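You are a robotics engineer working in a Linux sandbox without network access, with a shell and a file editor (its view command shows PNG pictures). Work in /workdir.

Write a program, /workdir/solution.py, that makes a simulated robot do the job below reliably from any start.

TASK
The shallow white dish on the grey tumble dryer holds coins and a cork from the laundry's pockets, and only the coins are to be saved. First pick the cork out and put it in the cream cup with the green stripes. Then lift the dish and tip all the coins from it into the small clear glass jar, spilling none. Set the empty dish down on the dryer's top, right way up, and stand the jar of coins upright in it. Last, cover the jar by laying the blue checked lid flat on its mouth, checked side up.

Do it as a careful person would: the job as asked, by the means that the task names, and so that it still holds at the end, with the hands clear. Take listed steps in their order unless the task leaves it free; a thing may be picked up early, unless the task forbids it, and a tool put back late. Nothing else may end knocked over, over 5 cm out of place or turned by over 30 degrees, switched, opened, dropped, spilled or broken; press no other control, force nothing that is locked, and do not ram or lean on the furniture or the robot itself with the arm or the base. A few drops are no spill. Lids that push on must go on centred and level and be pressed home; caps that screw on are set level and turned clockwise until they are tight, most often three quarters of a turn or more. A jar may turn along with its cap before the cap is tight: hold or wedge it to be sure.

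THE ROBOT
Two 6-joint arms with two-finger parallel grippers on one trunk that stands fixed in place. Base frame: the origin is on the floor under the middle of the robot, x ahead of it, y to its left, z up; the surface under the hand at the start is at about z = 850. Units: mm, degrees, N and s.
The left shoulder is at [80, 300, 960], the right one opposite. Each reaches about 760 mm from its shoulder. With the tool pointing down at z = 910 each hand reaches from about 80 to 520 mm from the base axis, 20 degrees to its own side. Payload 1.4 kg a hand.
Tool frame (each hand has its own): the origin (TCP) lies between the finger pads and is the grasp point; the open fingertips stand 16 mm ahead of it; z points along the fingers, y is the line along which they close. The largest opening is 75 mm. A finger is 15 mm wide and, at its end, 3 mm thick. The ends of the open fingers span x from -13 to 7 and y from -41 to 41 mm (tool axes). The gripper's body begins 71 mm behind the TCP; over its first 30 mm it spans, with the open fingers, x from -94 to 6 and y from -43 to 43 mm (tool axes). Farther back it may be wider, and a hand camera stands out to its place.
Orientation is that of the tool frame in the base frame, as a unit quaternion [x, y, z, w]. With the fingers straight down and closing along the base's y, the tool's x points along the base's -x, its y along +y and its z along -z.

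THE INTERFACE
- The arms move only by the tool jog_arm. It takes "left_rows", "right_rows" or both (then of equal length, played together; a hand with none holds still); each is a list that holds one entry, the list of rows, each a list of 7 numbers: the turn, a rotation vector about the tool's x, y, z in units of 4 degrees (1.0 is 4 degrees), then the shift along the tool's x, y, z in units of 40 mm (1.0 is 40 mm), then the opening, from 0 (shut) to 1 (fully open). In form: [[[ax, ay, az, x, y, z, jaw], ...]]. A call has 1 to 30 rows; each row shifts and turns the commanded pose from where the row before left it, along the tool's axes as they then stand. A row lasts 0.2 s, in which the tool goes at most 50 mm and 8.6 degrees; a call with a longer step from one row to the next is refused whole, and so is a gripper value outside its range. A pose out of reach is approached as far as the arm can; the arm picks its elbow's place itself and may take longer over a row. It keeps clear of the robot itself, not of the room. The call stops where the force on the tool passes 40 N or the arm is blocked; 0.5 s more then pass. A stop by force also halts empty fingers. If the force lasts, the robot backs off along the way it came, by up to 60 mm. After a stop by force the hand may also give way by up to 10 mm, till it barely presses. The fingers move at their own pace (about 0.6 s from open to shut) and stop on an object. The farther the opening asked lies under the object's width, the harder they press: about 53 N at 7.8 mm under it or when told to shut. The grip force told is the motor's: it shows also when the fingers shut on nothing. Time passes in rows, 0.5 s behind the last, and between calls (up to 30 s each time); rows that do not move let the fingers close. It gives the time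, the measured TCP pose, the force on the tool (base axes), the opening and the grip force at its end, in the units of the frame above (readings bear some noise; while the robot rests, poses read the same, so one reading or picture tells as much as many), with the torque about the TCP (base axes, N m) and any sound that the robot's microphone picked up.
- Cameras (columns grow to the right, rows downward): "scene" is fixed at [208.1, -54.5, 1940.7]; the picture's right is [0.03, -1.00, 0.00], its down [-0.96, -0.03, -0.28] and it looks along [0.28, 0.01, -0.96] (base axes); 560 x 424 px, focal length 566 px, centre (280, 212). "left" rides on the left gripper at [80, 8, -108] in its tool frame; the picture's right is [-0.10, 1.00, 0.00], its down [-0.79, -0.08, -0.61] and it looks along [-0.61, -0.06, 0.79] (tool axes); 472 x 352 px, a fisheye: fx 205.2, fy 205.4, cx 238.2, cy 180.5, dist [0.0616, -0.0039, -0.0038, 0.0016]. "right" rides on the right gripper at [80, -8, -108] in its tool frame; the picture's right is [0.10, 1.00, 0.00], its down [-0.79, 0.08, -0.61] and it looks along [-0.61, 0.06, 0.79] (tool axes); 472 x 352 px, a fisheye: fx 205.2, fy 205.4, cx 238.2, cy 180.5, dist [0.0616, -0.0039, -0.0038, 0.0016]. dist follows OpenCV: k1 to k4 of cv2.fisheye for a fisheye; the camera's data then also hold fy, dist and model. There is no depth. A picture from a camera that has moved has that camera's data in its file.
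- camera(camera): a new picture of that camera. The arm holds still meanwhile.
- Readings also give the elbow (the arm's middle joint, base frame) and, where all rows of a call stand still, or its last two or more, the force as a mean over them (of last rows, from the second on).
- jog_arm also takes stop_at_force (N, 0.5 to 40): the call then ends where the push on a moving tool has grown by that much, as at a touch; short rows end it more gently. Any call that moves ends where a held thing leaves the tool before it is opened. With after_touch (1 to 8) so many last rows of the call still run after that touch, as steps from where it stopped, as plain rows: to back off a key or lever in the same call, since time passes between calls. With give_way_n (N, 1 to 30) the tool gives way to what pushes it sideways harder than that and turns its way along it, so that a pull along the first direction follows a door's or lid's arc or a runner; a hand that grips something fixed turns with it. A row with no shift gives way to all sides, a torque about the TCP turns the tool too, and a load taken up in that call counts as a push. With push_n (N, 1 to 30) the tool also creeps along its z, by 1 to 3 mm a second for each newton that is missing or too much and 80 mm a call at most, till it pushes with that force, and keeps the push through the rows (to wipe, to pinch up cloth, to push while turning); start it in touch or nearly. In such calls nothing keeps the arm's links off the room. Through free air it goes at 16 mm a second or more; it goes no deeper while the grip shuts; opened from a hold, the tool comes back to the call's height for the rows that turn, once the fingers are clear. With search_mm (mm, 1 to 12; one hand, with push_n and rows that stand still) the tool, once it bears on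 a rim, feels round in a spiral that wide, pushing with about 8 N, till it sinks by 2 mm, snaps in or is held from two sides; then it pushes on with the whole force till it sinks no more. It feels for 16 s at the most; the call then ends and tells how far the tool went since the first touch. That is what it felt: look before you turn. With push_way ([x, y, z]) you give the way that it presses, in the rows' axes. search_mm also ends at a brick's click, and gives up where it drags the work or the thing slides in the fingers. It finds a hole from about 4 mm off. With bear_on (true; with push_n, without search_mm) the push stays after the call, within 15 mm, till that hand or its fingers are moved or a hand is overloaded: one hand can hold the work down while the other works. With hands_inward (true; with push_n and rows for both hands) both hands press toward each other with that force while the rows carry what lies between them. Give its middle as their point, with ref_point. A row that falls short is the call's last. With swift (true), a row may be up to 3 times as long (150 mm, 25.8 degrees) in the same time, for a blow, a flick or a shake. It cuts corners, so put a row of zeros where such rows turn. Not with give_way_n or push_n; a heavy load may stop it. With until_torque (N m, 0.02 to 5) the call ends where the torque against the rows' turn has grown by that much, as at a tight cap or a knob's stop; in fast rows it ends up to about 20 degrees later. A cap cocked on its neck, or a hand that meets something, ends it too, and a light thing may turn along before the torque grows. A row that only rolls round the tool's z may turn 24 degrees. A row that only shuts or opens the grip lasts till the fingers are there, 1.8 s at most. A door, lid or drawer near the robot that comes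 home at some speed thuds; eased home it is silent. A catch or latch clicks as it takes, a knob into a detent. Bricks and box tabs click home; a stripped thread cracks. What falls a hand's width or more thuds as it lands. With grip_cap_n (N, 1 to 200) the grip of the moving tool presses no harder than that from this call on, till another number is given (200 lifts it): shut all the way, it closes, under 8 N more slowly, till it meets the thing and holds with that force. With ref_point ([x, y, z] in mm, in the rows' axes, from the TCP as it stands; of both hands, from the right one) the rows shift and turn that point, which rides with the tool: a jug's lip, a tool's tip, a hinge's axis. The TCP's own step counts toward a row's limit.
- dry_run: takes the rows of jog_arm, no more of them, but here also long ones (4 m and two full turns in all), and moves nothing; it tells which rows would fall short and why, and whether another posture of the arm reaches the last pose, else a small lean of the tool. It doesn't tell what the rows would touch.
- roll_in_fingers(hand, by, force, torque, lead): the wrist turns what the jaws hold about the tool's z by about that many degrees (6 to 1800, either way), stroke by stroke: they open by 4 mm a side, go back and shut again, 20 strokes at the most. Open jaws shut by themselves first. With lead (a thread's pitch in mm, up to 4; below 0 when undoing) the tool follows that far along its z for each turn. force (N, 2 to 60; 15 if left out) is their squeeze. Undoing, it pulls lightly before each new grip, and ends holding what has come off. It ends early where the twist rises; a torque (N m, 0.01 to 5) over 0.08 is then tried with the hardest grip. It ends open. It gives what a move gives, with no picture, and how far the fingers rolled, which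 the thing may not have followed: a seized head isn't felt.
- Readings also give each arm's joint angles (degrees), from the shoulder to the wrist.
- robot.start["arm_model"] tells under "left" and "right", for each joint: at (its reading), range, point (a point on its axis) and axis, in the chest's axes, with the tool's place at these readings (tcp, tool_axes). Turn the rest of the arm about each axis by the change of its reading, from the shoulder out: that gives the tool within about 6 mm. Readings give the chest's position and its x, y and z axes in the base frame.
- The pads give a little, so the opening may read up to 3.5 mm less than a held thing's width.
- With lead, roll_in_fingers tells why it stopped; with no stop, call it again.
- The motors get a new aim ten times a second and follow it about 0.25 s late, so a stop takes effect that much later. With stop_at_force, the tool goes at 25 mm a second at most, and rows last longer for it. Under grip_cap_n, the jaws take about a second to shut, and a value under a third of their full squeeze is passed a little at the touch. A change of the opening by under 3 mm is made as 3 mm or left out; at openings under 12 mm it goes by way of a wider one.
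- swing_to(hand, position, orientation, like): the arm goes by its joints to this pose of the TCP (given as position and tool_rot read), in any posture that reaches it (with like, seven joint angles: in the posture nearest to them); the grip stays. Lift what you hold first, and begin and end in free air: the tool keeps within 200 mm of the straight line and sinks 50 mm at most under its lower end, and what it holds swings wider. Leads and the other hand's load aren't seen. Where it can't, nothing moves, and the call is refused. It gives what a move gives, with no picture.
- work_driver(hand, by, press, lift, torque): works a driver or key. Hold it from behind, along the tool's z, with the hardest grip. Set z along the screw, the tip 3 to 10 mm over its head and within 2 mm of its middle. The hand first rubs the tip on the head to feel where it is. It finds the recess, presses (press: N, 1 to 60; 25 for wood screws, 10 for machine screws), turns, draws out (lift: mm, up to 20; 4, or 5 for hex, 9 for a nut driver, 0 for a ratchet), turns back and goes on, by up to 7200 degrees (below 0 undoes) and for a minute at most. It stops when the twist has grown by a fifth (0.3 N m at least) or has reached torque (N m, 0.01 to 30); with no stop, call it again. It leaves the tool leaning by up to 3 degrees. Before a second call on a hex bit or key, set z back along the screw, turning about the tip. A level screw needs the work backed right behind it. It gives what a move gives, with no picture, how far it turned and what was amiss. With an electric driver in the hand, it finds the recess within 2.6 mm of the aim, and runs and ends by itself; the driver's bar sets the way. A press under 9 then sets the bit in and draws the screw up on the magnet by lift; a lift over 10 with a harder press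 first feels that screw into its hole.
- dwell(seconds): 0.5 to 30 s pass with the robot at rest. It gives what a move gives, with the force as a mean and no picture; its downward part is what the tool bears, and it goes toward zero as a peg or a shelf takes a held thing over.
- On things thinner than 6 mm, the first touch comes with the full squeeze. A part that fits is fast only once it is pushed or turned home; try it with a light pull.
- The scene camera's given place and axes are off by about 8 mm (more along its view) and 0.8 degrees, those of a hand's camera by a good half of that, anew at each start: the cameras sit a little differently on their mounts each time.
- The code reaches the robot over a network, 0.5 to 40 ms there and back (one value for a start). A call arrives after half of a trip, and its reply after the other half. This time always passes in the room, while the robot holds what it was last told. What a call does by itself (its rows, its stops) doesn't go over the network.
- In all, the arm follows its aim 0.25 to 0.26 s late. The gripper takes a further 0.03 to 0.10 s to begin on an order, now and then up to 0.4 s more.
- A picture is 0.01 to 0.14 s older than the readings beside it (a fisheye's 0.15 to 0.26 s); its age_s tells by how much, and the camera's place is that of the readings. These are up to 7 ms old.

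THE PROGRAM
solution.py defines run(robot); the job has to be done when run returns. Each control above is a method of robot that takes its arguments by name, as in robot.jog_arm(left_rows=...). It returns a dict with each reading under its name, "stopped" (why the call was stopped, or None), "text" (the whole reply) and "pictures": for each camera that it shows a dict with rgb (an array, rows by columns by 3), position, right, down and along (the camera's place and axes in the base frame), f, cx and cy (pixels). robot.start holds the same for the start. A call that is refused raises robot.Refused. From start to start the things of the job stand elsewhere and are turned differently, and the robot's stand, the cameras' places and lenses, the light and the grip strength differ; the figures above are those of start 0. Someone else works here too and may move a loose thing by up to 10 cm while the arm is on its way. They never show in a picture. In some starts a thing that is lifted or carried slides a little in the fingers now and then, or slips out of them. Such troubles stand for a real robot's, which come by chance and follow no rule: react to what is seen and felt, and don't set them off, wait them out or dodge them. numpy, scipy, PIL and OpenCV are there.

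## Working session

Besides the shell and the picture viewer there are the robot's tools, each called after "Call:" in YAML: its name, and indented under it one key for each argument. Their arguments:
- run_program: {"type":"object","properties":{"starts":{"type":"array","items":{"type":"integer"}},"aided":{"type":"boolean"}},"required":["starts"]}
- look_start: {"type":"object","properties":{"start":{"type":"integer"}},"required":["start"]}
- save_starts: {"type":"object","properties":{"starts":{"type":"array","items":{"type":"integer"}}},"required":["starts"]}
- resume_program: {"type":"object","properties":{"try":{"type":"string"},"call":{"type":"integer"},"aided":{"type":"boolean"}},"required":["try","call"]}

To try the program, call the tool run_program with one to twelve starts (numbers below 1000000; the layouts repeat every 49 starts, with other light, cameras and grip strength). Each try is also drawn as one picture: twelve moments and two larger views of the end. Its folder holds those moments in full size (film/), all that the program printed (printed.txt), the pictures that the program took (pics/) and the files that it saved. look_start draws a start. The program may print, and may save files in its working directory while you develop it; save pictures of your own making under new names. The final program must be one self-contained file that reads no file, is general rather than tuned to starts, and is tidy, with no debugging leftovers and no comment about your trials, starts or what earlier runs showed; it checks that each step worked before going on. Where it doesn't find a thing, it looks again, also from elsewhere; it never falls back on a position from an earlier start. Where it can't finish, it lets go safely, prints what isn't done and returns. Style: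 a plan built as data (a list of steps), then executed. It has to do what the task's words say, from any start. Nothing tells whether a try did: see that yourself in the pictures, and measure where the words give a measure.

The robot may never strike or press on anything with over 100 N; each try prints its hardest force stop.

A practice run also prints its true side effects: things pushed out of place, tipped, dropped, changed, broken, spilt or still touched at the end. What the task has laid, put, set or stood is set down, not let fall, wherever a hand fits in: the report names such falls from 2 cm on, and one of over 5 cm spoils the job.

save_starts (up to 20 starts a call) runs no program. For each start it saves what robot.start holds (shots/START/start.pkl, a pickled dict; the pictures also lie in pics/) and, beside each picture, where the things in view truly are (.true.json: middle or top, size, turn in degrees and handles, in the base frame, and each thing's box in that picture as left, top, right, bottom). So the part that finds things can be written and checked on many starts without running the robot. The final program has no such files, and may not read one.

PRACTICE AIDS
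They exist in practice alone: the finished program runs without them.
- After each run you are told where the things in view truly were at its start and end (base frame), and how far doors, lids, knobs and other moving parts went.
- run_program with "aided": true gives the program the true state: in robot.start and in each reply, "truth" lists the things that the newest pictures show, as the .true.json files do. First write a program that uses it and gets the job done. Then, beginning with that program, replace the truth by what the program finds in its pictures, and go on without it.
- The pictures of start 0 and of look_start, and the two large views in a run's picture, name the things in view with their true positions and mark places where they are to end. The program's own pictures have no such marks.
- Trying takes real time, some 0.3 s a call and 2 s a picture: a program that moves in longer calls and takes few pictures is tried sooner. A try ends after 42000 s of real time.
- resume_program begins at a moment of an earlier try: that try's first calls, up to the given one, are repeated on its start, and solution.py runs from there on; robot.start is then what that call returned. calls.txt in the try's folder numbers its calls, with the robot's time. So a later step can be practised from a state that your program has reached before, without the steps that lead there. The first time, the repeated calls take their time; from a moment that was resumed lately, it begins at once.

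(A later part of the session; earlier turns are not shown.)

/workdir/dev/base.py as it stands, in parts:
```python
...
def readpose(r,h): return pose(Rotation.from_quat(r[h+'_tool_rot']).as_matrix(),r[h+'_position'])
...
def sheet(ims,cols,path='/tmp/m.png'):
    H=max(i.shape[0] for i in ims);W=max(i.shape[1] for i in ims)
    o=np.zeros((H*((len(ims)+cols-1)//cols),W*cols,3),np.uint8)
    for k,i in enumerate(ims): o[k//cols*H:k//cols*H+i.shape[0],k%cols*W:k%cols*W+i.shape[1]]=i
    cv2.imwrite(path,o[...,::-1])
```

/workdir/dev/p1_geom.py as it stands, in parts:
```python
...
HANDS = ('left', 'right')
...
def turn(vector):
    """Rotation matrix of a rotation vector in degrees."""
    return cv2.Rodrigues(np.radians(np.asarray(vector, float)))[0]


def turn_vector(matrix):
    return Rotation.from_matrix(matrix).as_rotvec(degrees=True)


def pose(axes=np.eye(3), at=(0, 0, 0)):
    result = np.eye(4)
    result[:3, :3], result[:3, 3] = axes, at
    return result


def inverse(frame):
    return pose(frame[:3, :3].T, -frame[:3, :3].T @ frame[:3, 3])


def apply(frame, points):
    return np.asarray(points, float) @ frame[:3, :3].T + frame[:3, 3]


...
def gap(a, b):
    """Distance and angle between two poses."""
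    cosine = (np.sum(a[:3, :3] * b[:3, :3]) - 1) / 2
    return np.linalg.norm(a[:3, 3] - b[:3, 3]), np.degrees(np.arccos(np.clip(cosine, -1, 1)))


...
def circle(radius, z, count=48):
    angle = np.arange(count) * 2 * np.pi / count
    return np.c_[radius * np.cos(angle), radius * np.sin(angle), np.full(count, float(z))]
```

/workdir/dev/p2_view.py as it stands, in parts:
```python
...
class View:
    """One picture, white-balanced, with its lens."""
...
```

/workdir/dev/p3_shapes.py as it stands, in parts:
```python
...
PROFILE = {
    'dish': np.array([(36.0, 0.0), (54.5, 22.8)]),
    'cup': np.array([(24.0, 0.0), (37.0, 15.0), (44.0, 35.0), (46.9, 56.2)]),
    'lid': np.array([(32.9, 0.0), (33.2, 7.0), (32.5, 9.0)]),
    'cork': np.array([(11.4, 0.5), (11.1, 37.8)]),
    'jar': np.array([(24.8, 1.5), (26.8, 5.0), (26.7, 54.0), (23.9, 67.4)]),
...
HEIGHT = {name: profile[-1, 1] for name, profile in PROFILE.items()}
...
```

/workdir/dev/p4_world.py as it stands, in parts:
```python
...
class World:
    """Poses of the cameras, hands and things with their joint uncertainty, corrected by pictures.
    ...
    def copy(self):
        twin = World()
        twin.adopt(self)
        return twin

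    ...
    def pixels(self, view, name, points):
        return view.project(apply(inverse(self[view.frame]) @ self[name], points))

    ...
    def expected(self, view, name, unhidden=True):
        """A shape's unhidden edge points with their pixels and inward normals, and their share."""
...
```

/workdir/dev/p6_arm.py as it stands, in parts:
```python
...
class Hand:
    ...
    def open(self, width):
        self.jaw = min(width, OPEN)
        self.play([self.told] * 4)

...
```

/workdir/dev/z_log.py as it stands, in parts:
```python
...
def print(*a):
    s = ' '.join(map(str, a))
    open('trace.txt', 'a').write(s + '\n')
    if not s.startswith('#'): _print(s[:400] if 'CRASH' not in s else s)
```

View /workdir/runs/006_start4/film.png

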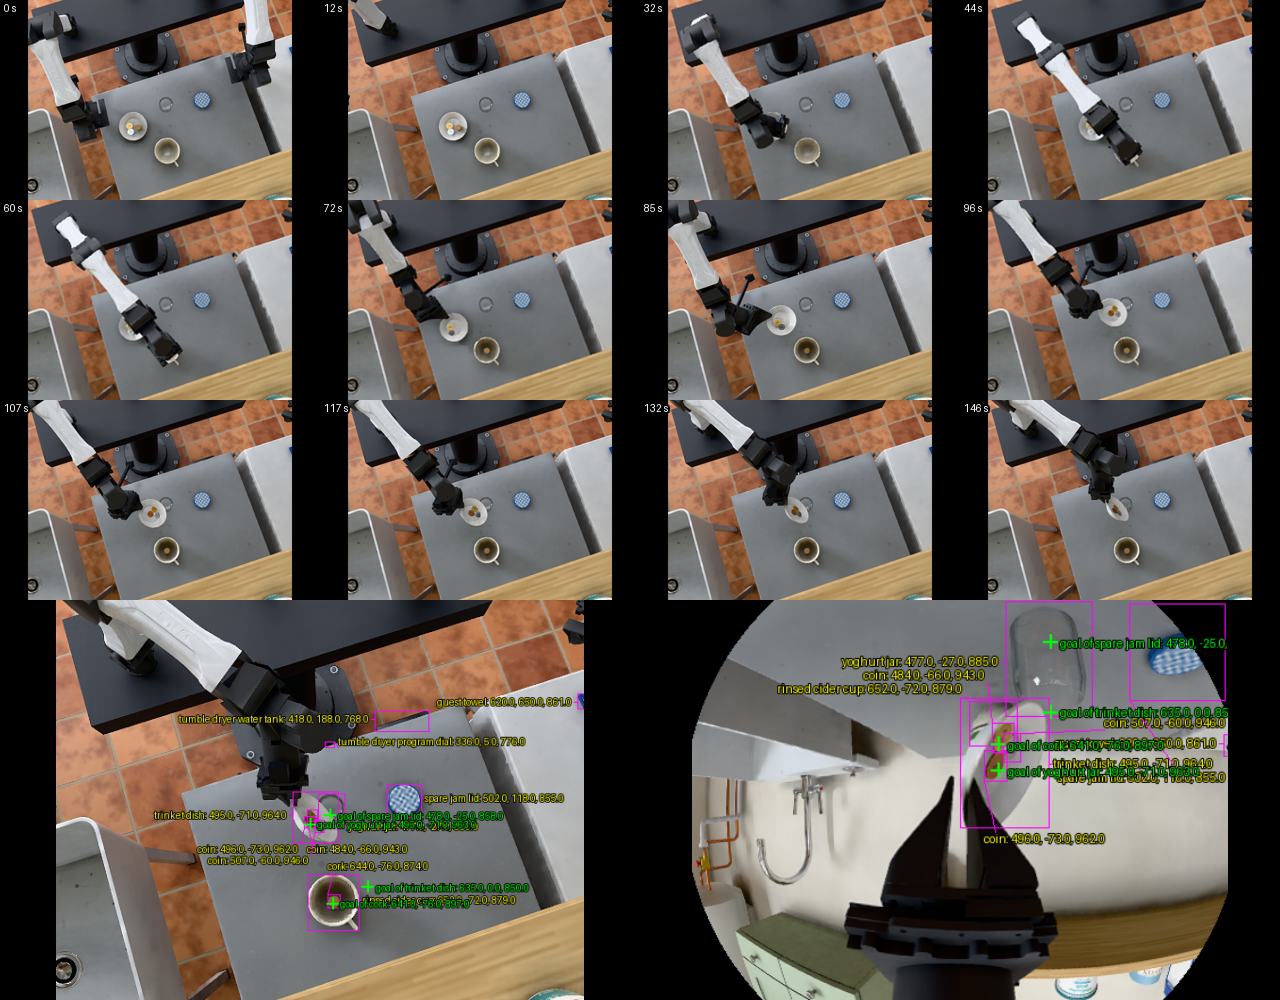

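```bash
cd /workdir && cat > dev/jogs.py <<'E'
exec(open('/workdir/dev/base.py').read())
run_=glob.glob(f'/workdir/runs/{sys.argv[1]}*')[0]
start,L=pickle.load(open(run_+'/log.pkl','rb'))
a,b=int(sys.argv[2]),int(sys.argv[3])
told={h:readpose(start,h) for h in HANDS}
np.set_printoptions(suppress=True,linewidth=200)
for e in L:
    if e['kind']=='jog':
        h=e['hand'];r=e['reply'];t0=told[h].copy()
        for row in (e['rows'] or [[]])[0]:
            told[h]=told[h]@pose(turn(np.array(row[:3])*4),np.array(row[3:6])*40)
        rd=readpose(r,h)
        if a<=e['n']<=b:
            print(e['n'],e['where'][-22:],len(e['rows'][0]) if e['rows'] else 0,'cmd',(told[h][:3,3]-t0[:3,3]).round(1),'at',r[h+'_position'],'lag',(rd[:3,3]-told[h][:3,3]).round(1),turn_vector(rd[:3,:3]@told[h][:3,:3].T).round(1),'F',np.round(r[h+'_wrist_force']),'w',r[h+'_grip_width'],*( [np.delete(np.round(r[h+'_joint angles']),2)] if len(sys.argv)>4 else []))
        if r['stopped'] or gap(rd,told[h])[0]>30: told[h]=rd
E
python3 dev/jogs.py 006 76 153 j; tail -3 runs/006_start4/calls.txt | cut -c1-600
```

```text
78 ns>home_in>settle>move 6 cmd [-9.9 42.5 13.5] at [463.3, -131.3, 949.1] lag [ -6.4  -6.4 -15.4] [-0.6  2.9 -0.4] F [ 2. -1. -5.] w 9.9 [ 10.  13. 108.  21.  68.  48.]
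79 ns>home_in>settle>move 1 cmd [1.4 2.3 5.6] at [464.0, -128.4, 953.3] lag [ -7.1  -5.8 -16.8] [-0.9  3.  -0.1] F [-0. -1. -4.] w 9.9 [ 11.  13. 108.  21.  69.  48.]
80 ns>home_in>settle>move 1 cmd [0.9 0.3 2.7] at [464.7, -128.5, 956.1] lag [ -7.3  -6.2 -16.7] [-1.1  3.1 -0. ] F [ 0. -1. -4.] w 9.9 [ 11.  13. 108.  22.  69.  48.]
83 ns>home_in>settle>move 1 cmd [-1.2  2.7  1.2] at [465.9, -125.1, 963.1] lag [ -4.8  -5.5 -10.9] [-1.1  2.1  0. ] F [5. 0. 0.] w 9.9 [ 12.  11. 109.  20.  71.  50.]
84 ns>home_in>settle>move 1 cmd [-2.1  0.3 -3.7] at [463.7, -124.7, 959.2] lag [ -4.9  -5.4 -11.1] [-0.8  2.5 -0.3] F [ 8. -0. -0.] w 9.9 [ 12.  11. 110.  19.  71.  51.]
87 ns>home_in>settle>move 1 cmd [-1.4  1.3 -1.2] at [461.9, -123.0, 955.4] lag [ -5.4  -5.  -13.7] [-1.   2.7  0.1] F [ 5. -0. -1.] w 9.9 [ 13.  10. 111.  18.  72.  52.]
88 tip_coins>move 14 cmd [-1.9  5.2  5.6] at [459.2, -117.7, 959.1] lag [ -6.2  -4.9 -15.6] [-0.8  2.6 -0.3] F [-0. -0. -4.] w 9.9 [ 19.   8. 110.  21.  87.  50.]
89 ns>home_in>settle>move 1 cmd [ 0.6 -0.1  1.4] at [459.1, -117.5, 959.3] lag [ -6.9  -4.7 -16.8] [-0.8  2.6 -0.4] F [-0. -1. -4.] w 9.9 [ 19.   8. 110.  21.  87.  50.]
90 ns>home_in>settle>move 1 cmd [ 0.7 -0.2  1.2] at [459.8, -118.7, 962.8] lag [ -6.8  -5.7 -14.5] [-1.   2.7 -0.5] F [-3. -1. -6.] w 9.9 [ 19.   8. 109.  22.  86.  49.]
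91 ns>home_in>settle>move 1 cmd [ 0.2  0.6 -1.2] at [459.3, -117.9, 962.6] lag [ -7.5  -5.5 -13.5] [-1.2  2.8 -0.3] F [ 2.  0. -2.] w 9.9 [ 19.   8. 109.  22.  87.  49.]
92 ns>home_in>settle>move 1 cmd [ 0.5  0.1 -1.1] at [459.6, -118.0, 962.7] lag [ -7.7  -5.7 -12.3] [-1.4  2.6 -0.1] F [1. 0. 1.] w 9.9 [ 19.   8. 109.  22.  86.  49.]
95 ns>home_in>settle>move 1 cmd [ 1.1 -1.  -0.9] at [459.7, -118.1, 963.1] lag [ -8.7  -4.8 -11. ] [-1.1  2.1 -0.5] F [-0.  1. -2.] w 9.9 [ 18.   8. 109.  22.  86.  49.]
96 ns>home_in>settle>move 1 cmd [ 1.  -0.9 -1.2] at [461.1, -118.9, 963.4] lag [-8.3 -4.7 -9.5] [-1.1  2.  -0.3] F [-3.  0. -3.] w 9.9 [ 18.   9. 108.  23.  85.  48.]
97 ns>home_in>settle>move 1 cmd [ 0.  -0.4 -1.4] at [461.1, -118.9, 963.1] lag [-8.3 -4.3 -8.3] [-1.1  1.7 -0.3] F [-2. -0. -1.] w 9.9 [ 18.   9. 108.  23.  85.  48.]
98 ns>home_in>settle>move 1 cmd [ 0.  -0.4 -1.2] at [460.9, -119.4, 960.3] lag [-8.5 -4.5 -9.9] [-1.2  2.  -0.1] F [-3. -1. -2.] w 9.9 [ 18.  10. 108.  23.  85.  48.]
101 ns>home_in>settle>move 1 cmd [-0.1 -0.2  0.3] at [462.7, -119.3, 959.8] lag [ -6.6  -4.2 -10.7] [-1.2  2.5  0.3] F [ 4.  1. -0.] w 9.9 [ 18.   9. 108.  22.  85.  49.]
102 ns>home_in>settle>move 1 cmd [-1.4 -0.2  0.7] at [462.0, -120.2, 959.6] lag [ -5.9  -4.9 -11.6] [-1.3  2.6  0.2] F [ 4.  1. -1.] w 9.9 [ 18.   9. 109.  21.  86.  50.]
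103 ns>home_in>settle>move 1 cmd [-0.9  0.4  0.8] at [461.3, -120.6, 959.2] lag [ -5.7  -5.7 -12.8] [-1.2  2.9  0. ] F [ 5.  0. -1.] w 9.9 [ 18.   9. 110.  21.  86.  50.]
104 ns>home_in>settle>move 1 cmd [-0.4  0.7  1.1] at [461.4, -120.0, 960.0] lag [ -5.2  -5.7 -13.1] [-1.3  2.9 -0. ] F [ 3.  0. -1.] w 9.9 [ 18.   8. 110.  21.  86.  50.]
107 ns>home_in>settle>move 1 cmd [-0.9  1.3  0.6] at [460.4, -119.3, 959.8] lag [ -5.4  -6.3 -13.9] [-1.2  2.6 -0.3] F [4. 0. 0.] w 9.9 [ 18.   8. 110.  20.  86.  50.]
108 ns>home_in>settle>move 1 cmd [-0.2  0.8  0.7] at [459.7, -119.5, 959.4] lag [ -5.9  -7.3 -14.9] [-1.3  2.7 -0.6] F [ 0. -1. -3.] w 9.9 [ 18.   8. 110.  21.  86.  50.]
109 ns>home_in>settle>move 1 cmd [0.3 0.9 1. ] at [459.5, -119.0, 960.8] lag [ -6.4  -7.7 -14.5] [-1.4  2.5 -0.4] F [ 3.  2. -1.] w 9.9 [ 19.   8. 110.  21.  86.  50.]
112 tip_coins>move 9 cmd [-1.   5.5  8.1] at [458.0, -111.8, 970.1] lag [ -6.9  -6.  -13.3] [-1.1  2.8 -0.3] F [ 4.  1. -0.] w 9.9 [ 23.   8. 106.  25.  95.  48.]
113 ns>home_in>settle>move 1 cmd [ 0.3 -1.2 -0.8] at [458.2, -112.7, 970.1] lag [ -7.1  -5.7 -12.5] [-0.8  3.  -0. ] F [ 1.  0. -1.] w 9.9 [ 23.   8. 106.  25.  95.  48.]
114 ns>home_in>settle>move 1 cmd [ 0.2 -0.6 -0.8] at [458.7, -113.2, 970.2] lag [ -6.8  -5.7 -11.6] [-1.   2.9 -0. ] F [6. 2. 1.] w 9.9 [ 23.   8. 106.  25.  96.  48.]
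115 ns>home_in>settle>move 1 cmd [-0.1 -0.2 -0.9] at [459.9, -112.8, 970.5] lag [ -5.4  -5.1 -10.3] [-0.9  2.7  0.1] F [ 3.  1. -1.] w 9.9 [ 23.   8. 106.  25.  96.  48.]
116 ns>home_in>settle>move 1 cmd [-1.  -0.5 -1.1] at [459.0, -113.1, 968.5] lag [ -5.3  -4.9 -11.2] [-0.8  2.4  0.2] F [ 5.  1. -0.] w 9.9 [ 23.   8. 107.  24.  96.  48.]
119 tip_coins>move 10 cmd [-2.9  6.6  7.5] at [454.8, -106.1, 977.0] lag [ -6.6  -4.5 -10.3] [-0.2  2.   0.2] F [-2. -2. -3.] w 9.9 [ 28.   8. 105.  27. 106.  46.]
120 ns>home_in>settle>move 1 cmd [ 0.9 -0.3 -0.7] at [454.9, -106.4, 978.3] lag [-7.4 -4.5 -8.3] [-0.6  2.   0.4] F [-3. -3. -2.] w 9.9 [ 28.   8. 104.  28. 106.  46.]
121 ns>home_in>settle>move 1 cmd [ 0.8 -0.1 -1.6] at [455.3, -106.7, 977.8] lag [-7.8 -4.7 -7.2] [-0.5  1.9  0.4] F [-4. -2. -3.] w 9.9 [ 28.   8. 104.  28. 106.  46.]
122 ns>home_in>settle>move 1 cmd [ 0.5  0.1 -1.2] at [455.5, -107.2, 977.8] lag [-8.1 -5.4 -6. ] [-0.5  1.8  0.5] F [-2. -2. -1.] w 9.9 [ 28.   8. 104.  28. 106.  46.]
123 ns>home_in>settle>move 1 cmd [ 0.4  0.5 -1.2] at [457.4, -106.2, 977.3] lag [-6.6 -4.9 -5.3] [-0.4  1.6  0.5] F [-5. -2. -2.] w 9.9 [ 28.   9. 104.  27. 106.  46.]
126 ns>home_in>settle>move 1 cmd [-0.4 -0.6 -0.9] at [457.2, -105.8, 977.3] lag [-6.4 -3.8 -4.4] [-0.2  1.6  0.5] F [-2. -2. -1.] w 9.9 [ 28.   9. 104.  27. 106.  46.]
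127 ns>home_in>settle>move 1 cmd [-0.3 -0.9 -0.9] at [457.3, -106.0, 977.3] lag [-6.  -3.1 -3.5] [-0.   1.4  0.6] F [-2. -0.  0.] w 9.9 [ 28.   9. 104.  27. 106.  46.]
128 ns>home_in>settle>move 1 cmd [-0.4 -0.8 -0.9] at [457.7, -106.9, 977.3] lag [-5.3 -3.2 -2.6] [0.2 1.3 0.6] F [-4. -2. -2.] w 9.9 [ 28.   9. 104.  27. 106.  46.]
129 ns>home_in>settle>move 1 cmd [-0.6 -0.1 -0.9] at [457.8, -105.7, 977.1] lag [-4.5 -1.9 -1.9] [0.3 1.1 0.7] F [-3. -3. -2.] w 9.9 [ 28.   9. 104.  27. 106.  46.]
130 tip_coins>move 9 cmd [-3.7  6.7  4.7] at [455.4, -97.3, 983.4] lag [-3.2 -0.1 -0.2] [1.  0.5 0.3] F [-6. -5. -2.] w 9.9 [ 33.  10. 101.  29. 116.  44.]
131 ns>home_in>settle>move 1 cmd [-0.9 -1.2 -1.1] at [456.0, -98.4, 983.6] lag [-1.7 -0.   1.1] [ 1.4  0.  -0.2] F [-1. -1.  1.] w 9.9 [ 33.  10. 101.  29. 116.  44.]
132 ns>home_in>settle>move 1 cmd [-1.4 -0.4 -1.3] at [456.0, -98.1, 984.0] lag [-0.3  0.7  2.8] [ 1.4 -0.3 -0.1] F [-5. -3. -2.] w 9.9 [ 33.  10. 101.  29. 116.  44.]
133 ns>home_in>settle>move 1 cmd [-1.4 -0.7 -1.6] at [456.1, -98.3, 984.1] lag [1.2 1.2 4.5] [ 1.5 -0.7 -0.1] F [-1. -1.  0.] w 9.9 [ 33.  10. 101.  30. 116.  44.]
134 ns>home_in>settle>move 1 cmd [-1.4 -0.5 -1.6] at [455.8, -97.7, 983.9] lag [2.3 2.3 5.9] [ 1.6 -1.1 -0.1] F [-3. -4. -1.] w 9.9 [ 33.  10. 101.  30. 116.  44.]
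137 ns>home_in>settle>move 1 cmd [-1.8 -0.6 -1.9] at [456.0, -96.4, 983.8] lag [4.3 4.2 7.7] [ 2.  -1.1  0.1] F [3. 2. 3.] w 9.9 [ 33.  10. 101.  29. 116.  43.]
138 ns>home_in>settle>move 1 cmd [-2.  -1.5 -1.9] at [455.5, -96.3, 983.5] lag [5.8 5.8 9.3] [ 2.7 -1.3  0.2] F [ 0. -0.  1.] w 9.9 [ 33.  10. 102.  29. 117.  43.]
139 ns>home_in>settle>move 1 cmd [-1.6 -1.6 -1.7] at [454.7, -96.5, 983.2] lag [ 6.6  7.1 10.7] [ 3.  -1.7 -0.1] F [-1. -2. -1.] w 9.9 [ 34.  10. 102.  28. 117.  44.]
140 ns>home_in>settle>move 1 cmd [-1.1 -1.4 -1.5] at [454.7, -96.2, 983.3] lag [ 7.7  8.9 12.2] [ 3.5 -2.3 -0.1] F [4. 2. 4.] w 9.9 [ 34.  10. 102.  28. 117.  43.]
143 ns>home_in>settle>move 1 cmd [-1.8 -1.6 -1.3] at [454.5, -96.9, 983.1] lag [ 9.3  9.7 13.3] [ 3.8 -2.7 -0.2] F [3. 1. 3.] w 9.9 [ 34.  10. 103.  28. 118.  43.]
144 ns>home_in>settle>move 1 cmd [-1.7 -1.1 -1.2] at [454.6, -97.0, 983.1] lag [11.1 10.7 14.5] [ 4.2 -3.2 -0.2] F [3. 2. 3.] w 9.9 [ 34.  10. 103.  28. 118.  43.]
145 ns>home_in>settle>move 1 cmd [-1.8 -1.  -1.2] at [454.9, -97.3, 983.2] lag [13.2 11.5 15.8] [ 4.6 -3.6 -0.3] F [2. 0. 3.] w 9.9 [ 34.  10. 103.  28. 118.  43.]
146 ns>home_in>settle>move 1 cmd [-2.  -0.8 -1.2] at [454.0, -99.0, 983.2] lag [14.2 10.6 17. ] [ 4.3 -4.4 -0.8] F [-1. -2. -0.] w 9.9 [ 34.   9. 103.  28. 119.  43.]
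149 ns>home_in>settle>move 1 cmd [-0.8 -0.2 -1. ] at [453.6, -99.9, 983.8] lag [14.6  9.8 18.7] [ 4.5 -4.8 -1.1] F [-3. -1. -0.] w 9.9 [ 34.   9. 102.  28. 118.  43.]
150 ns>home_in>settle>move 1 cmd [-0.5  0.5 -1.5] at [453.3, -100.1, 984.3] lag [14.7  9.1 20.6] [ 4.3 -5.1 -1.2] F [-3. -1.  1.] w 9.9 [ 34.  10. 102.  29. 118.  43.]
151 ns>home_in>settle>move 1 cmd [-0.3  0.6 -1.8] at [453.2, -100.1, 984.2] lag [14.9  8.5 22.3] [ 4.2 -5.6 -1.4] F [-1.  0.  3.] w 9.9 [ 34.  10. 102.  29. 118.  43.]
152 ns>home_in>settle>move 1 cmd [-0.2  0.6 -1.7] at [453.5, -99.5, 984.0] lag [15.4  8.5 23.9] [ 4.4 -5.8 -1.4] F [-2. -1.  2.] w 9.9 [ 34.  10. 102.  29. 118.  43.]
153 tip_coins>move 9 cmd [-3.7  9.4  4.3] at [449.9, -89.8, 989.0] lag [15.4  8.8 24.5] [ 5.6 -5.6 -1.2] F [-2. -4.  1.] w 9.9 [ 38.  12.  99.  31. 126.  41.]
151 142.5 s jog_arm
152 143.2 s jog_arm
153 145.6 s jog_arm
```

```bash
cd /workdir && cat > dev/pics.py <<'E'
exec(open('/workdir/dev/base.py').read())
# usage: pics.py RUN cam scale cols crop|- n n n ...
run_=glob.glob(f'/workdir/runs/{sys.argv[1]}*')[0]
start,L=pickle.load(open(run_+'/log.pkl','rb'))
cam,scale,cols,crop=sys.argv[2],float(sys.argv[3]),int(sys.argv[4]),sys.argv[5]
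ims=[]
import os
for e in L:
    if e['kind']=='look' and str(e['n']) in sys.argv[6:]:
        for c,p in zip(e['cams'],e['pics']):
            if cam=='all' or (c=='scene')==(cam=='scene'):
                w=World();w.__dict__.update(e['after']);v=View(c if c=='scene' else c+' eye',p)
                im=cv2.resize(np.asarray(p['rgb']),None,fx=scale,fy=scale,interpolation=cv2.INTER_CUBIC)
                if os.environ.get('O'):
                    for n in PROFILE:
                        if n in w:
                            for u in w.expected(v,n)[1]: cv2.circle(im,np.int32(np.clip((u+.5)*scale,-999,9999)),1,(0,255,0),-1)
                if crop!='-':
                    if crop[0].isalpha():
                        n,W,H=crop.split(',');W=int(W);H=int(H)
                        if n not in w: continue
                        u=w.pixels(v,n,np.array([[0,0,HEIGHT[n]*.6]]))[0]
                        x0=int(np.clip(u[0]-W/2,0,v.rgb.shape[1]-W));y0=int(np.clip(u[1]-H/2,0,v.rgb.shape[0]-H));x1=x0+W;y1=y0+H
                    else: x0,y0,x1,y1=map(int,crop.split(','))
                    im=np.ascontiguousarray(im[int(y0*scale):int(y1*scale),int(x0*scale):int(x1*scale)])
                cv2.putText(im,str(e['n']),(4,16),0,.6,(255,0,0),2)
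                ims.append(im)
sheet(ims,cols)
E
python3 dev/pics.py 006 hand 2.5 3 190,0,370,220 70 86 111 118 125 148
python3 - <<'E'
exec(open('/workdir/dev/base.py').read())
start,L=pickle.load(open('/workdir/runs/006_start4/log.pkl','rb'))
for e in L:
    if e['kind']=='look' and e['n'] in (63,74,111,118,125,136,148):
        print(e['n'])
        for t in e['truth']:
            if t['name'] in('trinket dish','yoghurt jar','coin'): print('  ',{k:v for k,v in t.items() if k not in('box',)})
E
```

```text
63
   {'name': 'trinket dish', 'centre': [517.0, -170.0, 862.0], 'size': [110.0, 110.0, 24.0], 'yaw': -90.0, 'tilt': 0, 'foot_top_z': [850.0, 874.0]}
   {'name': 'yoghurt jar', 'centre': [478.0, -25.0, 884.0], 'size': [54.0, 54.0, 68.0], 'yaw': 180.0, 'tilt': 0, 'foot_top_z': [850.0, 918.0]}
   {'name': 'coin', 'centre': [511.0, -184.0, 863.0], 'size': [24.0, 24.0, 2.0], 'yaw': -170.0, 'tilt': 6, 'foot_top_z': [860.0, 865.0]}
   {'name': 'coin', 'centre': [533.0, -186.0, 861.0], 'size': [24.0, 24.0, 2.0], 'yaw': -51.0, 'tilt': 10, 'foot_top_z': [857.0, 865.0]}
   {'name': 'coin', 'centre': [511.0, -185.0, 860.0], 'size': [24.0, 24.0, 2.0], 'yaw': -90.0, 'tilt': 6, 'foot_top_z': [858.0, 863.0]}
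74
   {'name': 'trinket dish', 'centre': [511.0, -170.0, 864.0], 'size': [110.0, 110.0, 24.0], 'yaw': -89.0, 'tilt': 4, 'foot_top_z': [847.0, 881.0]}
   {'name': 'yoghurt jar', 'centre': [478.0, -25.0, 884.0], 'size': [54.0, 54.0, 68.0], 'yaw': 180.0, 'tilt': 0, 'foot_top_z': [850.0, 918.0]}
   {'name': 'coin', 'centre': [505.0, -185.0, 865.0], 'size': [24.0, 24.0, 2.0], 'yaw': -170.0, 'tilt': 3, 'foot_top_z': [863.0, 867.0]}
   {'name': 'coin', 'centre': [527.0, -187.0, 860.0], 'size': [24.0, 24.0, 2.0], 'yaw': -50.0, 'tilt': 4, 'foot_top_z': [858.0, 863.0]}
111
   {'name': 'trinket dish', 'centre': [499.0, -87.0, 941.0], 'size': [110.0, 110.0, 24.0], 'yaw': -57.0, 'tilt': 25, 'foot_top_z': [902.0, 979.0]}
   {'name': 'yoghurt jar', 'centre': [478.0, -25.0, 884.0], 'size': [54.0, 54.0, 68.0], 'yaw': 180.0, 'tilt': 0, 'foot_top_z': [850.0, 918.0]}
   {'name': 'coin', 'centre': [484.0, -72.0, 929.0], 'size': [24.0, 24.0, 2.0], 'yaw': -137.0, 'tilt': 25, 'foot_top_z': [921.0, 937.0]}
   {'name': 'coin', 'centre': [508.0, -67.0, 930.0], 'size': [24.0, 24.0, 2.0], 'yaw': -23.0, 'tilt': 25, 'foot_top_z': [922.0, 938.0]}
   {'name': 'coin', 'centre': [498.0, -90.0, 938.0], 'size': [24.0, 24.0, 2.0], 'yaw': -45.0, 'tilt': 25, 'foot_top_z': [931.0, 946.0]}
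118
   {'name': 'trinket dish', 'centre': [500.0, -84.0, 946.0], 'size': [110.0, 110.0, 24.0], 'yaw': -56.0, 'tilt': 33, 'foot_top_z': [900.0, 992.0]}
   {'name': 'yoghurt jar', 'centre': [478.0, -25.0, 884.0], 'size': [54.0, 54.0, 68.0], 'yaw': 180.0, 'tilt': 0, 'foot_top_z': [850.0, 918.0]}
   {'name': 'coin', 'centre': [486.0, -71.0, 932.0], 'size': [24.0, 24.0, 2.0], 'yaw': -139.0, 'tilt': 33, 'foot_top_z': [922.0, 942.0]}
   {'name': 'coin', 'centre': [509.0, -66.0, 933.0], 'size': [24.0, 24.0, 2.0], 'yaw': -20.0, 'tilt': 33, 'foot_top_z': [923.0, 944.0]}
   {'name': 'coin', 'centre': [498.0, -87.0, 944.0], 'size': [24.0, 24.0, 2.0], 'yaw': -44.0, 'tilt': 33, 'foot_top_z': [934.0, 954.0]}
125
   {'name': 'trinket dish', 'centre': [499.0, -80.0, 953.0], 'size': [110.0, 110.0, 24.0], 'yaw': -55.0, 'tilt': 42, 'foot_top_z': [900.0, 1006.0]}
   {'name': 'yoghurt jar', 'centre': [478.0, -25.0, 884.0], 'size': [54.0, 54.0, 68.0], 'yaw': 180.0, 'tilt': 0, 'foot_top_z': [850.0, 918.0]}
   {'name': 'coin', 'centre': [485.0, -69.0, 936.0], 'size': [24.0, 24.0, 2.0], 'yaw': -142.0, 'tilt': 42, 'foot_top_z': [924.0, 948.0]}
   {'name': 'coin', 'centre': [509.0, -63.0, 938.0], 'size': [24.0, 24.0, 2.0], 'yaw': -17.0, 'tilt': 42, 'foot_top_z': [925.0, 950.0]}
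   {'name': 'coin', 'centre': [497.0, -83.0, 951.0], 'size': [24.0, 24.0, 2.0], 'yaw': -41.0, 'tilt': 42, 'foot_top_z': [940.0, 963.0]}
136
   {'name': 'trinket dish', 'centre': [499.0, -75.0, 959.0], 'size': [110.0, 110.0, 24.0], 'yaw': -53.0, 'tilt': 51, 'foot_top_z': [900.0, 1017.0]}
   {'name': 'yoghurt jar', 'centre': [478.0, -25.0, 884.0], 'size': [54.0, 54.0, 68.0], 'yaw': 180.0, 'tilt': 0, 'foot_top_z': [850.0, 918.0]}
   {'name': 'coin', 'centre': [487.0, -67.0, 939.0], 'size': [24.0, 24.0, 2.0], 'yaw': -145.0, 'tilt': 51, 'foot_top_z': [926.0, 953.0]}
   {'name': 'coin', 'centre': [510.0, -61.0, 942.0], 'size': [24.0, 24.0, 2.0], 'yaw': -13.0, 'tilt': 51, 'foot_top_z': [928.0, 956.0]}
   {'name': 'coin', 'centre': [500.0, -77.0, 957.0], 'size': [24.0, 24.0, 2.0], 'yaw': -24.0, 'tilt': 51, 'foot_top_z': [943.0, 971.0]}
148
   {'name': 'trinket dish', 'centre': [499.0, -77.0, 960.0], 'size': [110.0, 110.0, 24.0], 'yaw': -54.0, 'tilt': 53, 'foot_top_z': [901.0, 1018.0]}
   {'name': 'yoghurt jar', 'centre': [478.0, -27.0, 885.0], 'size': [54.0, 54.0, 68.0], 'yaw': -180.0, 'tilt': 4, 'foot_top_z': [849.0, 922.0]}
   {'name': 'coin', 'centre': [487.0, -70.0, 940.0], 'size': [24.0, 24.0, 2.0], 'yaw': -146.0, 'tilt': 53, 'foot_top_z': [926.0, 953.0]}
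   {'name': 'coin', 'centre': [511.0, -64.0, 943.0], 'size': [24.0, 24.0, 2.0], 'yaw': -13.0, 'tilt': 53, 'foot_top_z': [928.0, 957.0]}
   {'name': 'coin', 'centre': [500.0, -80.0, 958.0], 'size': [24.0, 24.0, 2.0], 'yaw': -24.0, 'tilt': 53, 'foot_top_z': [944.0, 972.0]}
```

View /tmp/m.png

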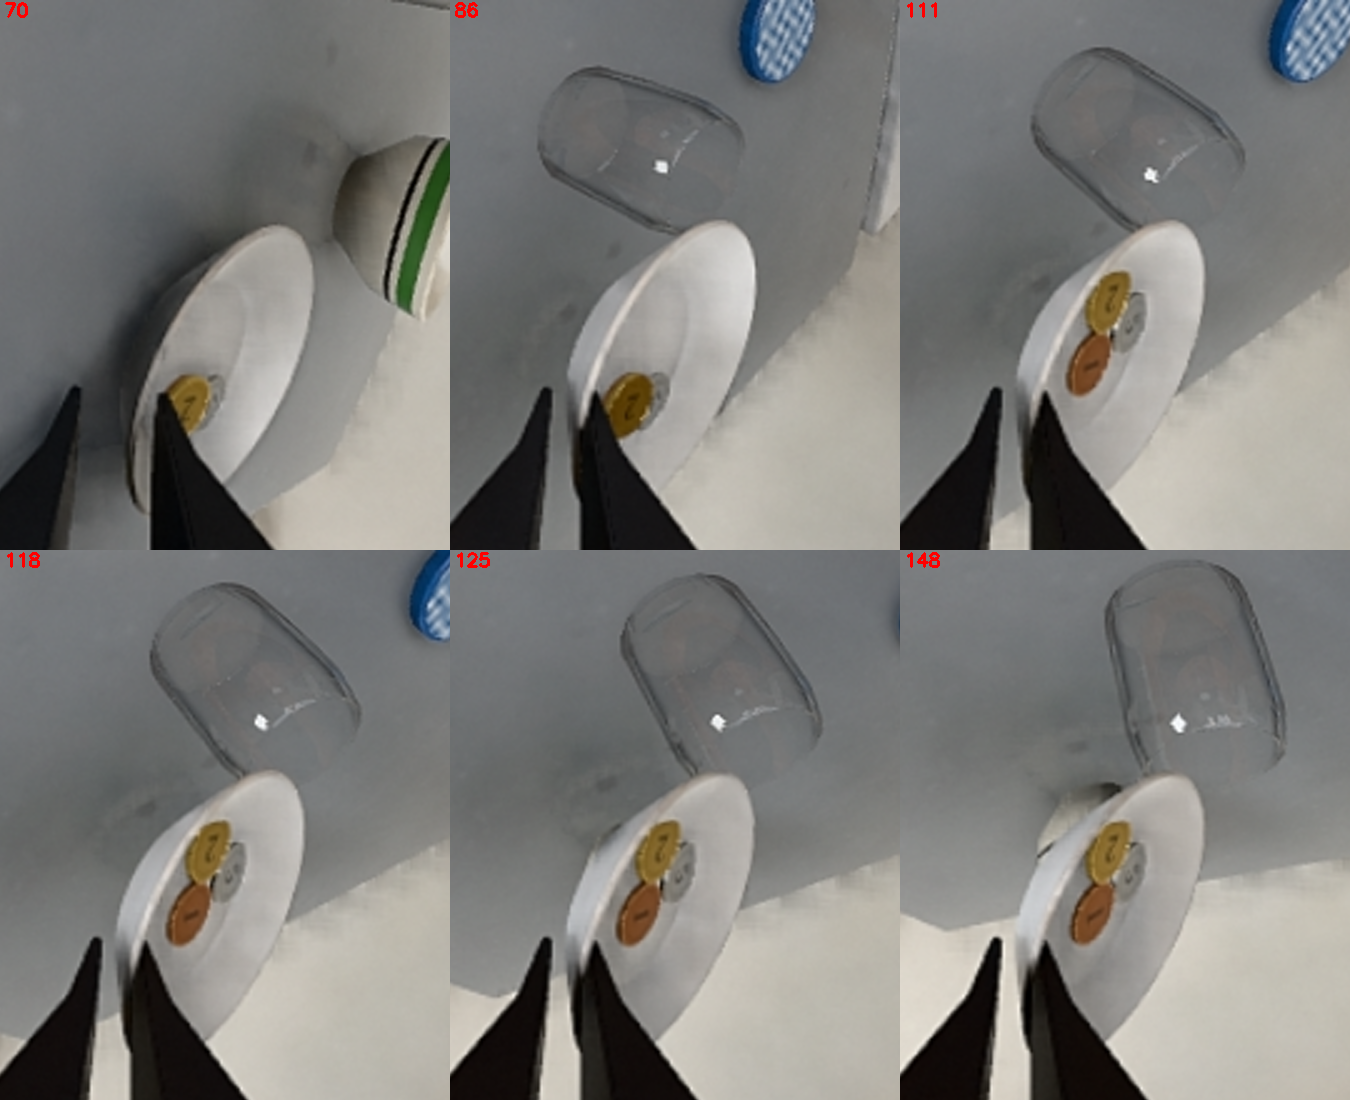

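```bash
cd /workdir && python3 - <<'E'
exec(open('/workdir/dev/base.py').read())
np.set_printoptions(suppress=True,precision=1,linewidth=200)
start,L=pickle.load(open('/workdir/runs/006_start4/log.pkl','rb'))
for e in L:
    if e['kind']=='look' and e['n'] in (63,66,70,74,77,111,148):
        w=World();w.__dict__.update(e['after'])
        T=inverse(w['dish'])@w['right'];o=w.opening['right']
        P=apply(T,[(0,s*o/2,z) for s in (1,-1) for z in (16,0)])
        print(e['n'],np.c_[np.hypot(P[:,0],P[:,1]),P[:,2]].round(1).tolist(),'slope',np.degrees(np.arcsin(-T[2,2])).round(1),'x',T[2,0].round(2))
E
python3 dev/jogs.py 006 56 76;python3 dev/jogs.py 006 10 53; python3 dev/pics.py 006 hand 3 3 150,60,330,240 57 63 66 70 74 77
```

```text
63 [[58.2, 37.7], [69.9, 48.7], [73.2, 21.8], [84.8, 32.8]] slope 43.3 x 0.0
66 [[39.2, 17.3], [51.1, 28.1], [53.9, 1.2], [65.7, 12.0]] slope 42.3 x 0.0
70 [[37.8, 17.8], [49.4, 28.8], [52.8, 1.9], [64.4, 12.9]] slope 43.4 x 0.0
74 [[40.9, 14.8], [52.7, 25.6], [47.7, 7.5], [59.4, 18.4]] slope 42.7 x 0.01
77 [[38.7, 14.0], [50.5, 24.8], [45.4, 6.7], [57.2, 17.5]] slope 42.6 x 0.01
111 [[37.8, 13.5], [49.7, 24.2], [44.4, 6.1], [56.3, 16.8]] slope 41.9 x 0.01
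148 [[38.3, 14.4], [50.2, 25.1], [44.9, 7.1], [56.8, 17.7]] slope 41.9 x -0.03
56 p_coins>pick_up>travel 19 cmd [-206.6 -113.7  -17.8] at [438.9, -191.6, 929.4] lag [ 1.6 -0.  -0.8] [-0.1  0.4 -0. ] F [ 4. -0.  1.] w 74.9
58 ns>pick_up>settle>move 1 cmd [-0.4  0.8 -3.8] at [437.4, -191.4, 927.9] lag [ 0.5 -0.6  1.4] [ 0.1 -0.1 -0.2] F [2. 1. 0.] w 53.1
59 up>home_in>settle>move 5 cmd [  5.9   2.4 -38.6] at [443.0, -189.8, 891.3] lag [ 0.2 -1.4  3.5] [ 0.2 -0.2 -0.2] F [-3.  0.  2.] w 21.8
60 up>home_in>settle>move 1 cmd [ 0.2  0.6 -1.4] at [443.3, -189.2, 890.3] lag [ 0.3 -1.4  3.9] [ 0.1 -0.2 -0.1] F [1. 1. 2.] w 21.8
62 up>home_in>settle>move 1 cmd [ 1.   1.1 -1.6] at [443.9, -188.2, 888.3] lag [-0.1 -1.5  3.5] [ 0.3 -0.1  0. ] F [-2. -1.  2.] w 21.8
64 up>home_in>settle>move 4 cmd [ 20.9   7.1 -19.4] at [462.3, -181.7, 869.1] lag [-2.6 -2.1  3.6] [ 0.3 -0.2  0. ] F [-4. -1.  4.] w 21.8
65 up>home_in>settle>move 1 cmd [ 1.7  0.4 -0.1] at [464.2, -181.3, 868.9] lag [-2.4 -2.1  3.6] [ 0.4 -0.3  0.1] F [-4. -3.  4.] w 21.8
67 up>home_in>settle>move 1 cmd [1.9 1.1 0.9] at [467.8, -180.8, 870.1] lag [-0.7 -2.7  3.8] [ 0.6 -0.7  0.1] F [-4. -2.  1.] w 21.8
68 up>home_in>settle>move 1 cmd [-0.6  0.7  0.1] at [467.2, -179.5, 869.0] lag [-0.7 -2.1  2.6] [ 0.5 -0.5  0.2] F [-6. -2.  4.] w 21.8
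69 up>home_in>settle>move 1 cmd [-0.2 -0.2  0.9] at [467.2, -179.5, 869.2] lag [-0.5 -1.9  2. ] [ 0.6 -0.3  0.3] F [-3. -2.  0.] w 21.8
71 up>home_in>settle>move 1 cmd [ 1.1 -0.   0.4] at [467.5, -179.4, 869.2] lag [-1.3 -1.8  1.6] [ 0.3 -0.1  0. ] F [-2. -1.  1.] w 21.8
72 tip_coins>pick_up>shut 7 cmd [0. 0. 0.] at [468.9, -179.2, 870.6] lag [ 0.1 -1.6  3. ] [ 0.5 -0.6  0. ] F [-2. -0. -0.] w 10.2
73 tip_coins>pick_up>move 5 cmd [ 0. -0. 25.] at [458.8, -181.3, 877.1] lag [-10.   -3.7 -15.5] [-0.1  3.   0. ] F [ 2.  0. -5.] w 9.9
75 tip_coins>travel 13 cmd [10.8 10.1 58.4] at [475.1, -170.5, 943.7] lag [-4.5 -3.  -7.3] [-1.2  1.5 -0.8] F [-4.  1. -1.] w 9.9
10 ve_cork>pick_up>travel 19 cmd [212.6 359.1 -47.9] at [523.2, -154.7, 954.8] lag [-2.2 -1.5  2.7] [-0.2  0.2 -0.7] F [-1.  0. -0.] w 74.9
12 rk>pick_up>settle>move 2 cmd [ 4.1  0.9 -0.6] at [526.8, -153.7, 954.3] lag [-2.7 -1.4  2.8] [-0.2  0.1 -0.2] F [ 0. -0.  1.] w 48.0
13 rk>pick_up>settle>move 1 cmd [ 1.5  0.2 -0.3] at [529.8, -153.6, 954.6] lag [-1.2 -1.5  3.4] [-0.  -0.2 -0.2] F [-1. -0.  1.] w 48.0
14 up>home_in>settle>move 5 cmd [ -0.8   0.2 -38.7] at [531.4, -152.8, 919.0] lag [ 1.2 -0.9  6.5] [ 0.1 -0.6 -0.4] F [-1. -0.  1.] w 48.0
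15 up>home_in>settle>move 1 cmd [-1.7 -0.4 -2.2] at [529.0, -152.3, 916.3] lag [0.4 0.  5.9] [ 0.1 -0.3 -0.3] F [-6. -1. -1.] w 48.0
17 up>home_in>settle>move 3 cmd [  0.5  -1.4 -21.9] at [529.8, -153.4, 897.1] lag [0.7 0.3 8.7] [ 0.1 -0.6 -0.1] F [ 1. -0.  3.] w 48.0
18 up>home_in>settle>move 1 cmd [-0.2 -0.2 -1.9] at [529.9, -154.3, 895.3] lag [ 1.  -0.4  8.8] [ 0.1 -0.8 -0.2] F [-2. -0.  2.] w 48.0
20 up>home_in>settle>move 1 cmd [ 0.1 -1.1 -0.7] at [528.8, -154.5, 890.5] lag [-0.1  0.5  4.7] [-0.1 -0.3  0.1] F [-2. -0.  0.] w 48.0
21 up>home_in>settle>move 1 cmd [ 0.8 -0.9  2.6] at [529.8, -154.4, 890.9] lag [0.  1.5 2.5] [-0.2 -0.   0. ] F [2. 1. 1.] w 48.0
22 up>home_in>settle>move 1 cmd [ 0.1 -1.   2.4] at [529.9, -156.0, 891.1] lag [-0.   0.9  0.3] [0.  0.2 0. ] F [ 3.  1. -0.] w 48.0
23 up>home_in>settle>move 1 cmd [0.1 0.1 2.2] at [529.9, -156.2, 890.4] lag [-0.1  0.6 -2.6] [0.  0.3 0.1] F [5. 0. 0.] w 48.0
24 move_cork>pick_up>shut 7 cmd [0. 0. 0.] at [529.5, -156.5, 889.9] lag [-0.5  0.3 -3.1] [-0.   0.4  0.1] F [2. 2. 0.] w 21.4
25 move_cork>pick_up>move 5 cmd [ 0.  0. 25.] at [527.3, -156.8, 907.7] lag [ -2.7  -0.  -10.3] [-0.2  1.2  0. ] F [-0. -0. -2.] w 21.4
27 e_cork>put_down>travel 17 cmd [114.9  80.7  52. ] at [644.9, -78.1, 974.7] lag [ 0.  -2.1  4.8] [ 0.2 -0.2  0.1] F [-8. -3. -2.] w 21.4
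30 wn>home_in>settle>move 5 cmd [ -5.2   1.9 -38.5] at [640.6, -77.1, 935.2] lag [ 0.9 -2.9  3.7] [ 0.2 -0.1  0.2] F [-8. -2. -2.] w 21.4
31 wn>home_in>settle>move 1 cmd [-0.6  0.6  0.7] at [640.4, -76.6, 935.4] lag [ 1.3 -3.1  3.2] [ 0.3 -0.1  0.3] F [-2. -2. -1.] w 21.4
33 wn>home_in>settle>move 1 cmd [-0.8  0.4  0.7] at [638.9, -76.1, 928.2] lag [ 0.7 -2.9 -4.7] [-0.1  0.5 -0. ] F [11.  4.  0.] w 21.4
34 wn>home_in>settle>move 1 cmd [0.2 0.  5.8] at [637.6, -75.4, 933.3] lag [-0.8 -2.3 -5.4] [-0.1  0.4 -0.2] F [-4. -2. -2.] w 21.4
35 wn>home_in>settle>move 1 cmd [ 1.1 -0.5  2.2] at [639.3, -75.1, 938.6] lag [-0.2 -1.5 -2.3] [ 0.1 -0.  -0.2] F [-6. -1. -2.] w 21.4
36 wn>home_in>settle>move 1 cmd [-0.1 -0.7 -1.5] at [638.7, -75.4, 942.8] lag [-0.7 -1.2  3.4] [ 0.1 -0.4 -0.1] F [6. 3. 1.] w 21.4
37 ove_cork>put_down>move 8 cmd [  0.5  -0.6 -37.3] at [639.4, -76.2, 895.4] lag [-0.5 -1.3 -6.7] [-0.2  0.5 -0.1] F [8. 4. 0.] w 21.4
38 wn>home_in>settle>move 2 cmd [-0.2  0.2 10.1] at [638.8, -76.1, 899.1] lag [ -0.9  -1.4 -13.1] [-0.7  1.5 -0.1] F [ 3.  1. -1.] w 21.4
39 wn>home_in>settle>move 1 cmd [0.3 0.  4.5] at [639.3, -75.6, 909.7] lag [-0.7 -0.9 -6.9] [-0.3  0.9 -0.2] F [10.  4.  1.] w 21.4
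40 wn>home_in>settle>move 1 cmd [-0.1 -0.3 -3. ] at [639.2, -76.3, 907.6] lag [-0.7 -1.3 -6. ] [-0.2  0.6 -0.1] F [9. 4. 1.] w 21.4
41 wn>home_in>settle>move 1 cmd [-0.   0.2 -1.5] at [637.4, -76.0, 903.8] lag [-2.5 -1.2 -8.4] [-0.4  0.7  0.1] F [-9. -4. -4.] w 21.4
42 wn>home_in>settle>move 1 cmd [ 1.3 -0.   1.2] at [639.9, -76.0, 910.2] lag [-1.3 -1.1 -3.1] [-0.1  0.3  0.1] F [-8. -3. -3.] w 21.4
44 wn>home_in>settle>move 1 cmd [ 0.4 -1.4 -3.2] at [640.4, -76.3, 913.8] lag [-1.1 -0.   3.7] [ 0.1 -0.2  0.3] F [-5. -2. -0.] w 21.4
45 wn>home_in>settle>move 1 cmd [ 0.  -1.2 -5.7] at [641.0, -77.3, 911.5] lag [-0.6  0.2  7.1] [ 0.1 -0.5  0.1] F [-11.  -3.  -1.] w 21.4
46 wn>home_in>settle>move 1 cmd [-0.4 -0.5 -4.1] at [640.7, -78.0, 905.9] lag [-0.5 -0.   5.6] [ 0.1 -0.3  0.1] F [-8. -2. -2.] w 21.4
48 k>put_down>settle>move 1 cmd [-0.1 -0.5 -4.4] at [641.3, -78.5, 902.9] lag [ 0.2 -0.1  6.9] [ 0.1 -0.3  0.1] F [2. 1. 1.] w 21.4
49 k>put_down>settle>move 1 cmd [-0.5 -0.1 -2.3] at [640.5, -77.9, 896.0] lag [-0.1  0.6  2.3] [-0.   0.1  0.2] F [14.  5.  3.] w 21.4
50 k>put_down>settle>move 1 cmd [ 0.  -0.5  2.6] at [640.6, -79.4, 891.5] lag [ 0.  -0.3 -4.8] [-0.1  0.3  0.1] F [7. 2. 1.] w 21.4
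52 ove_cork>put_down>open 4 cmd [0. 0. 0.] at [640.5, -79.2, 892.9] lag [-0.1 -0.1 -3.4] [-0.1  0.3  0.1] F [-3. -0. -1.] w 33.3
53 ove_cork>put_down>move 7 cmd [ 3.3  1.2 51.8] at [644.1, -77.6, 940.1] lag [ 0.2  0.3 -8. ] [-0.2  0.7  0.1] F [14.  4.  2.] w 33.3
```

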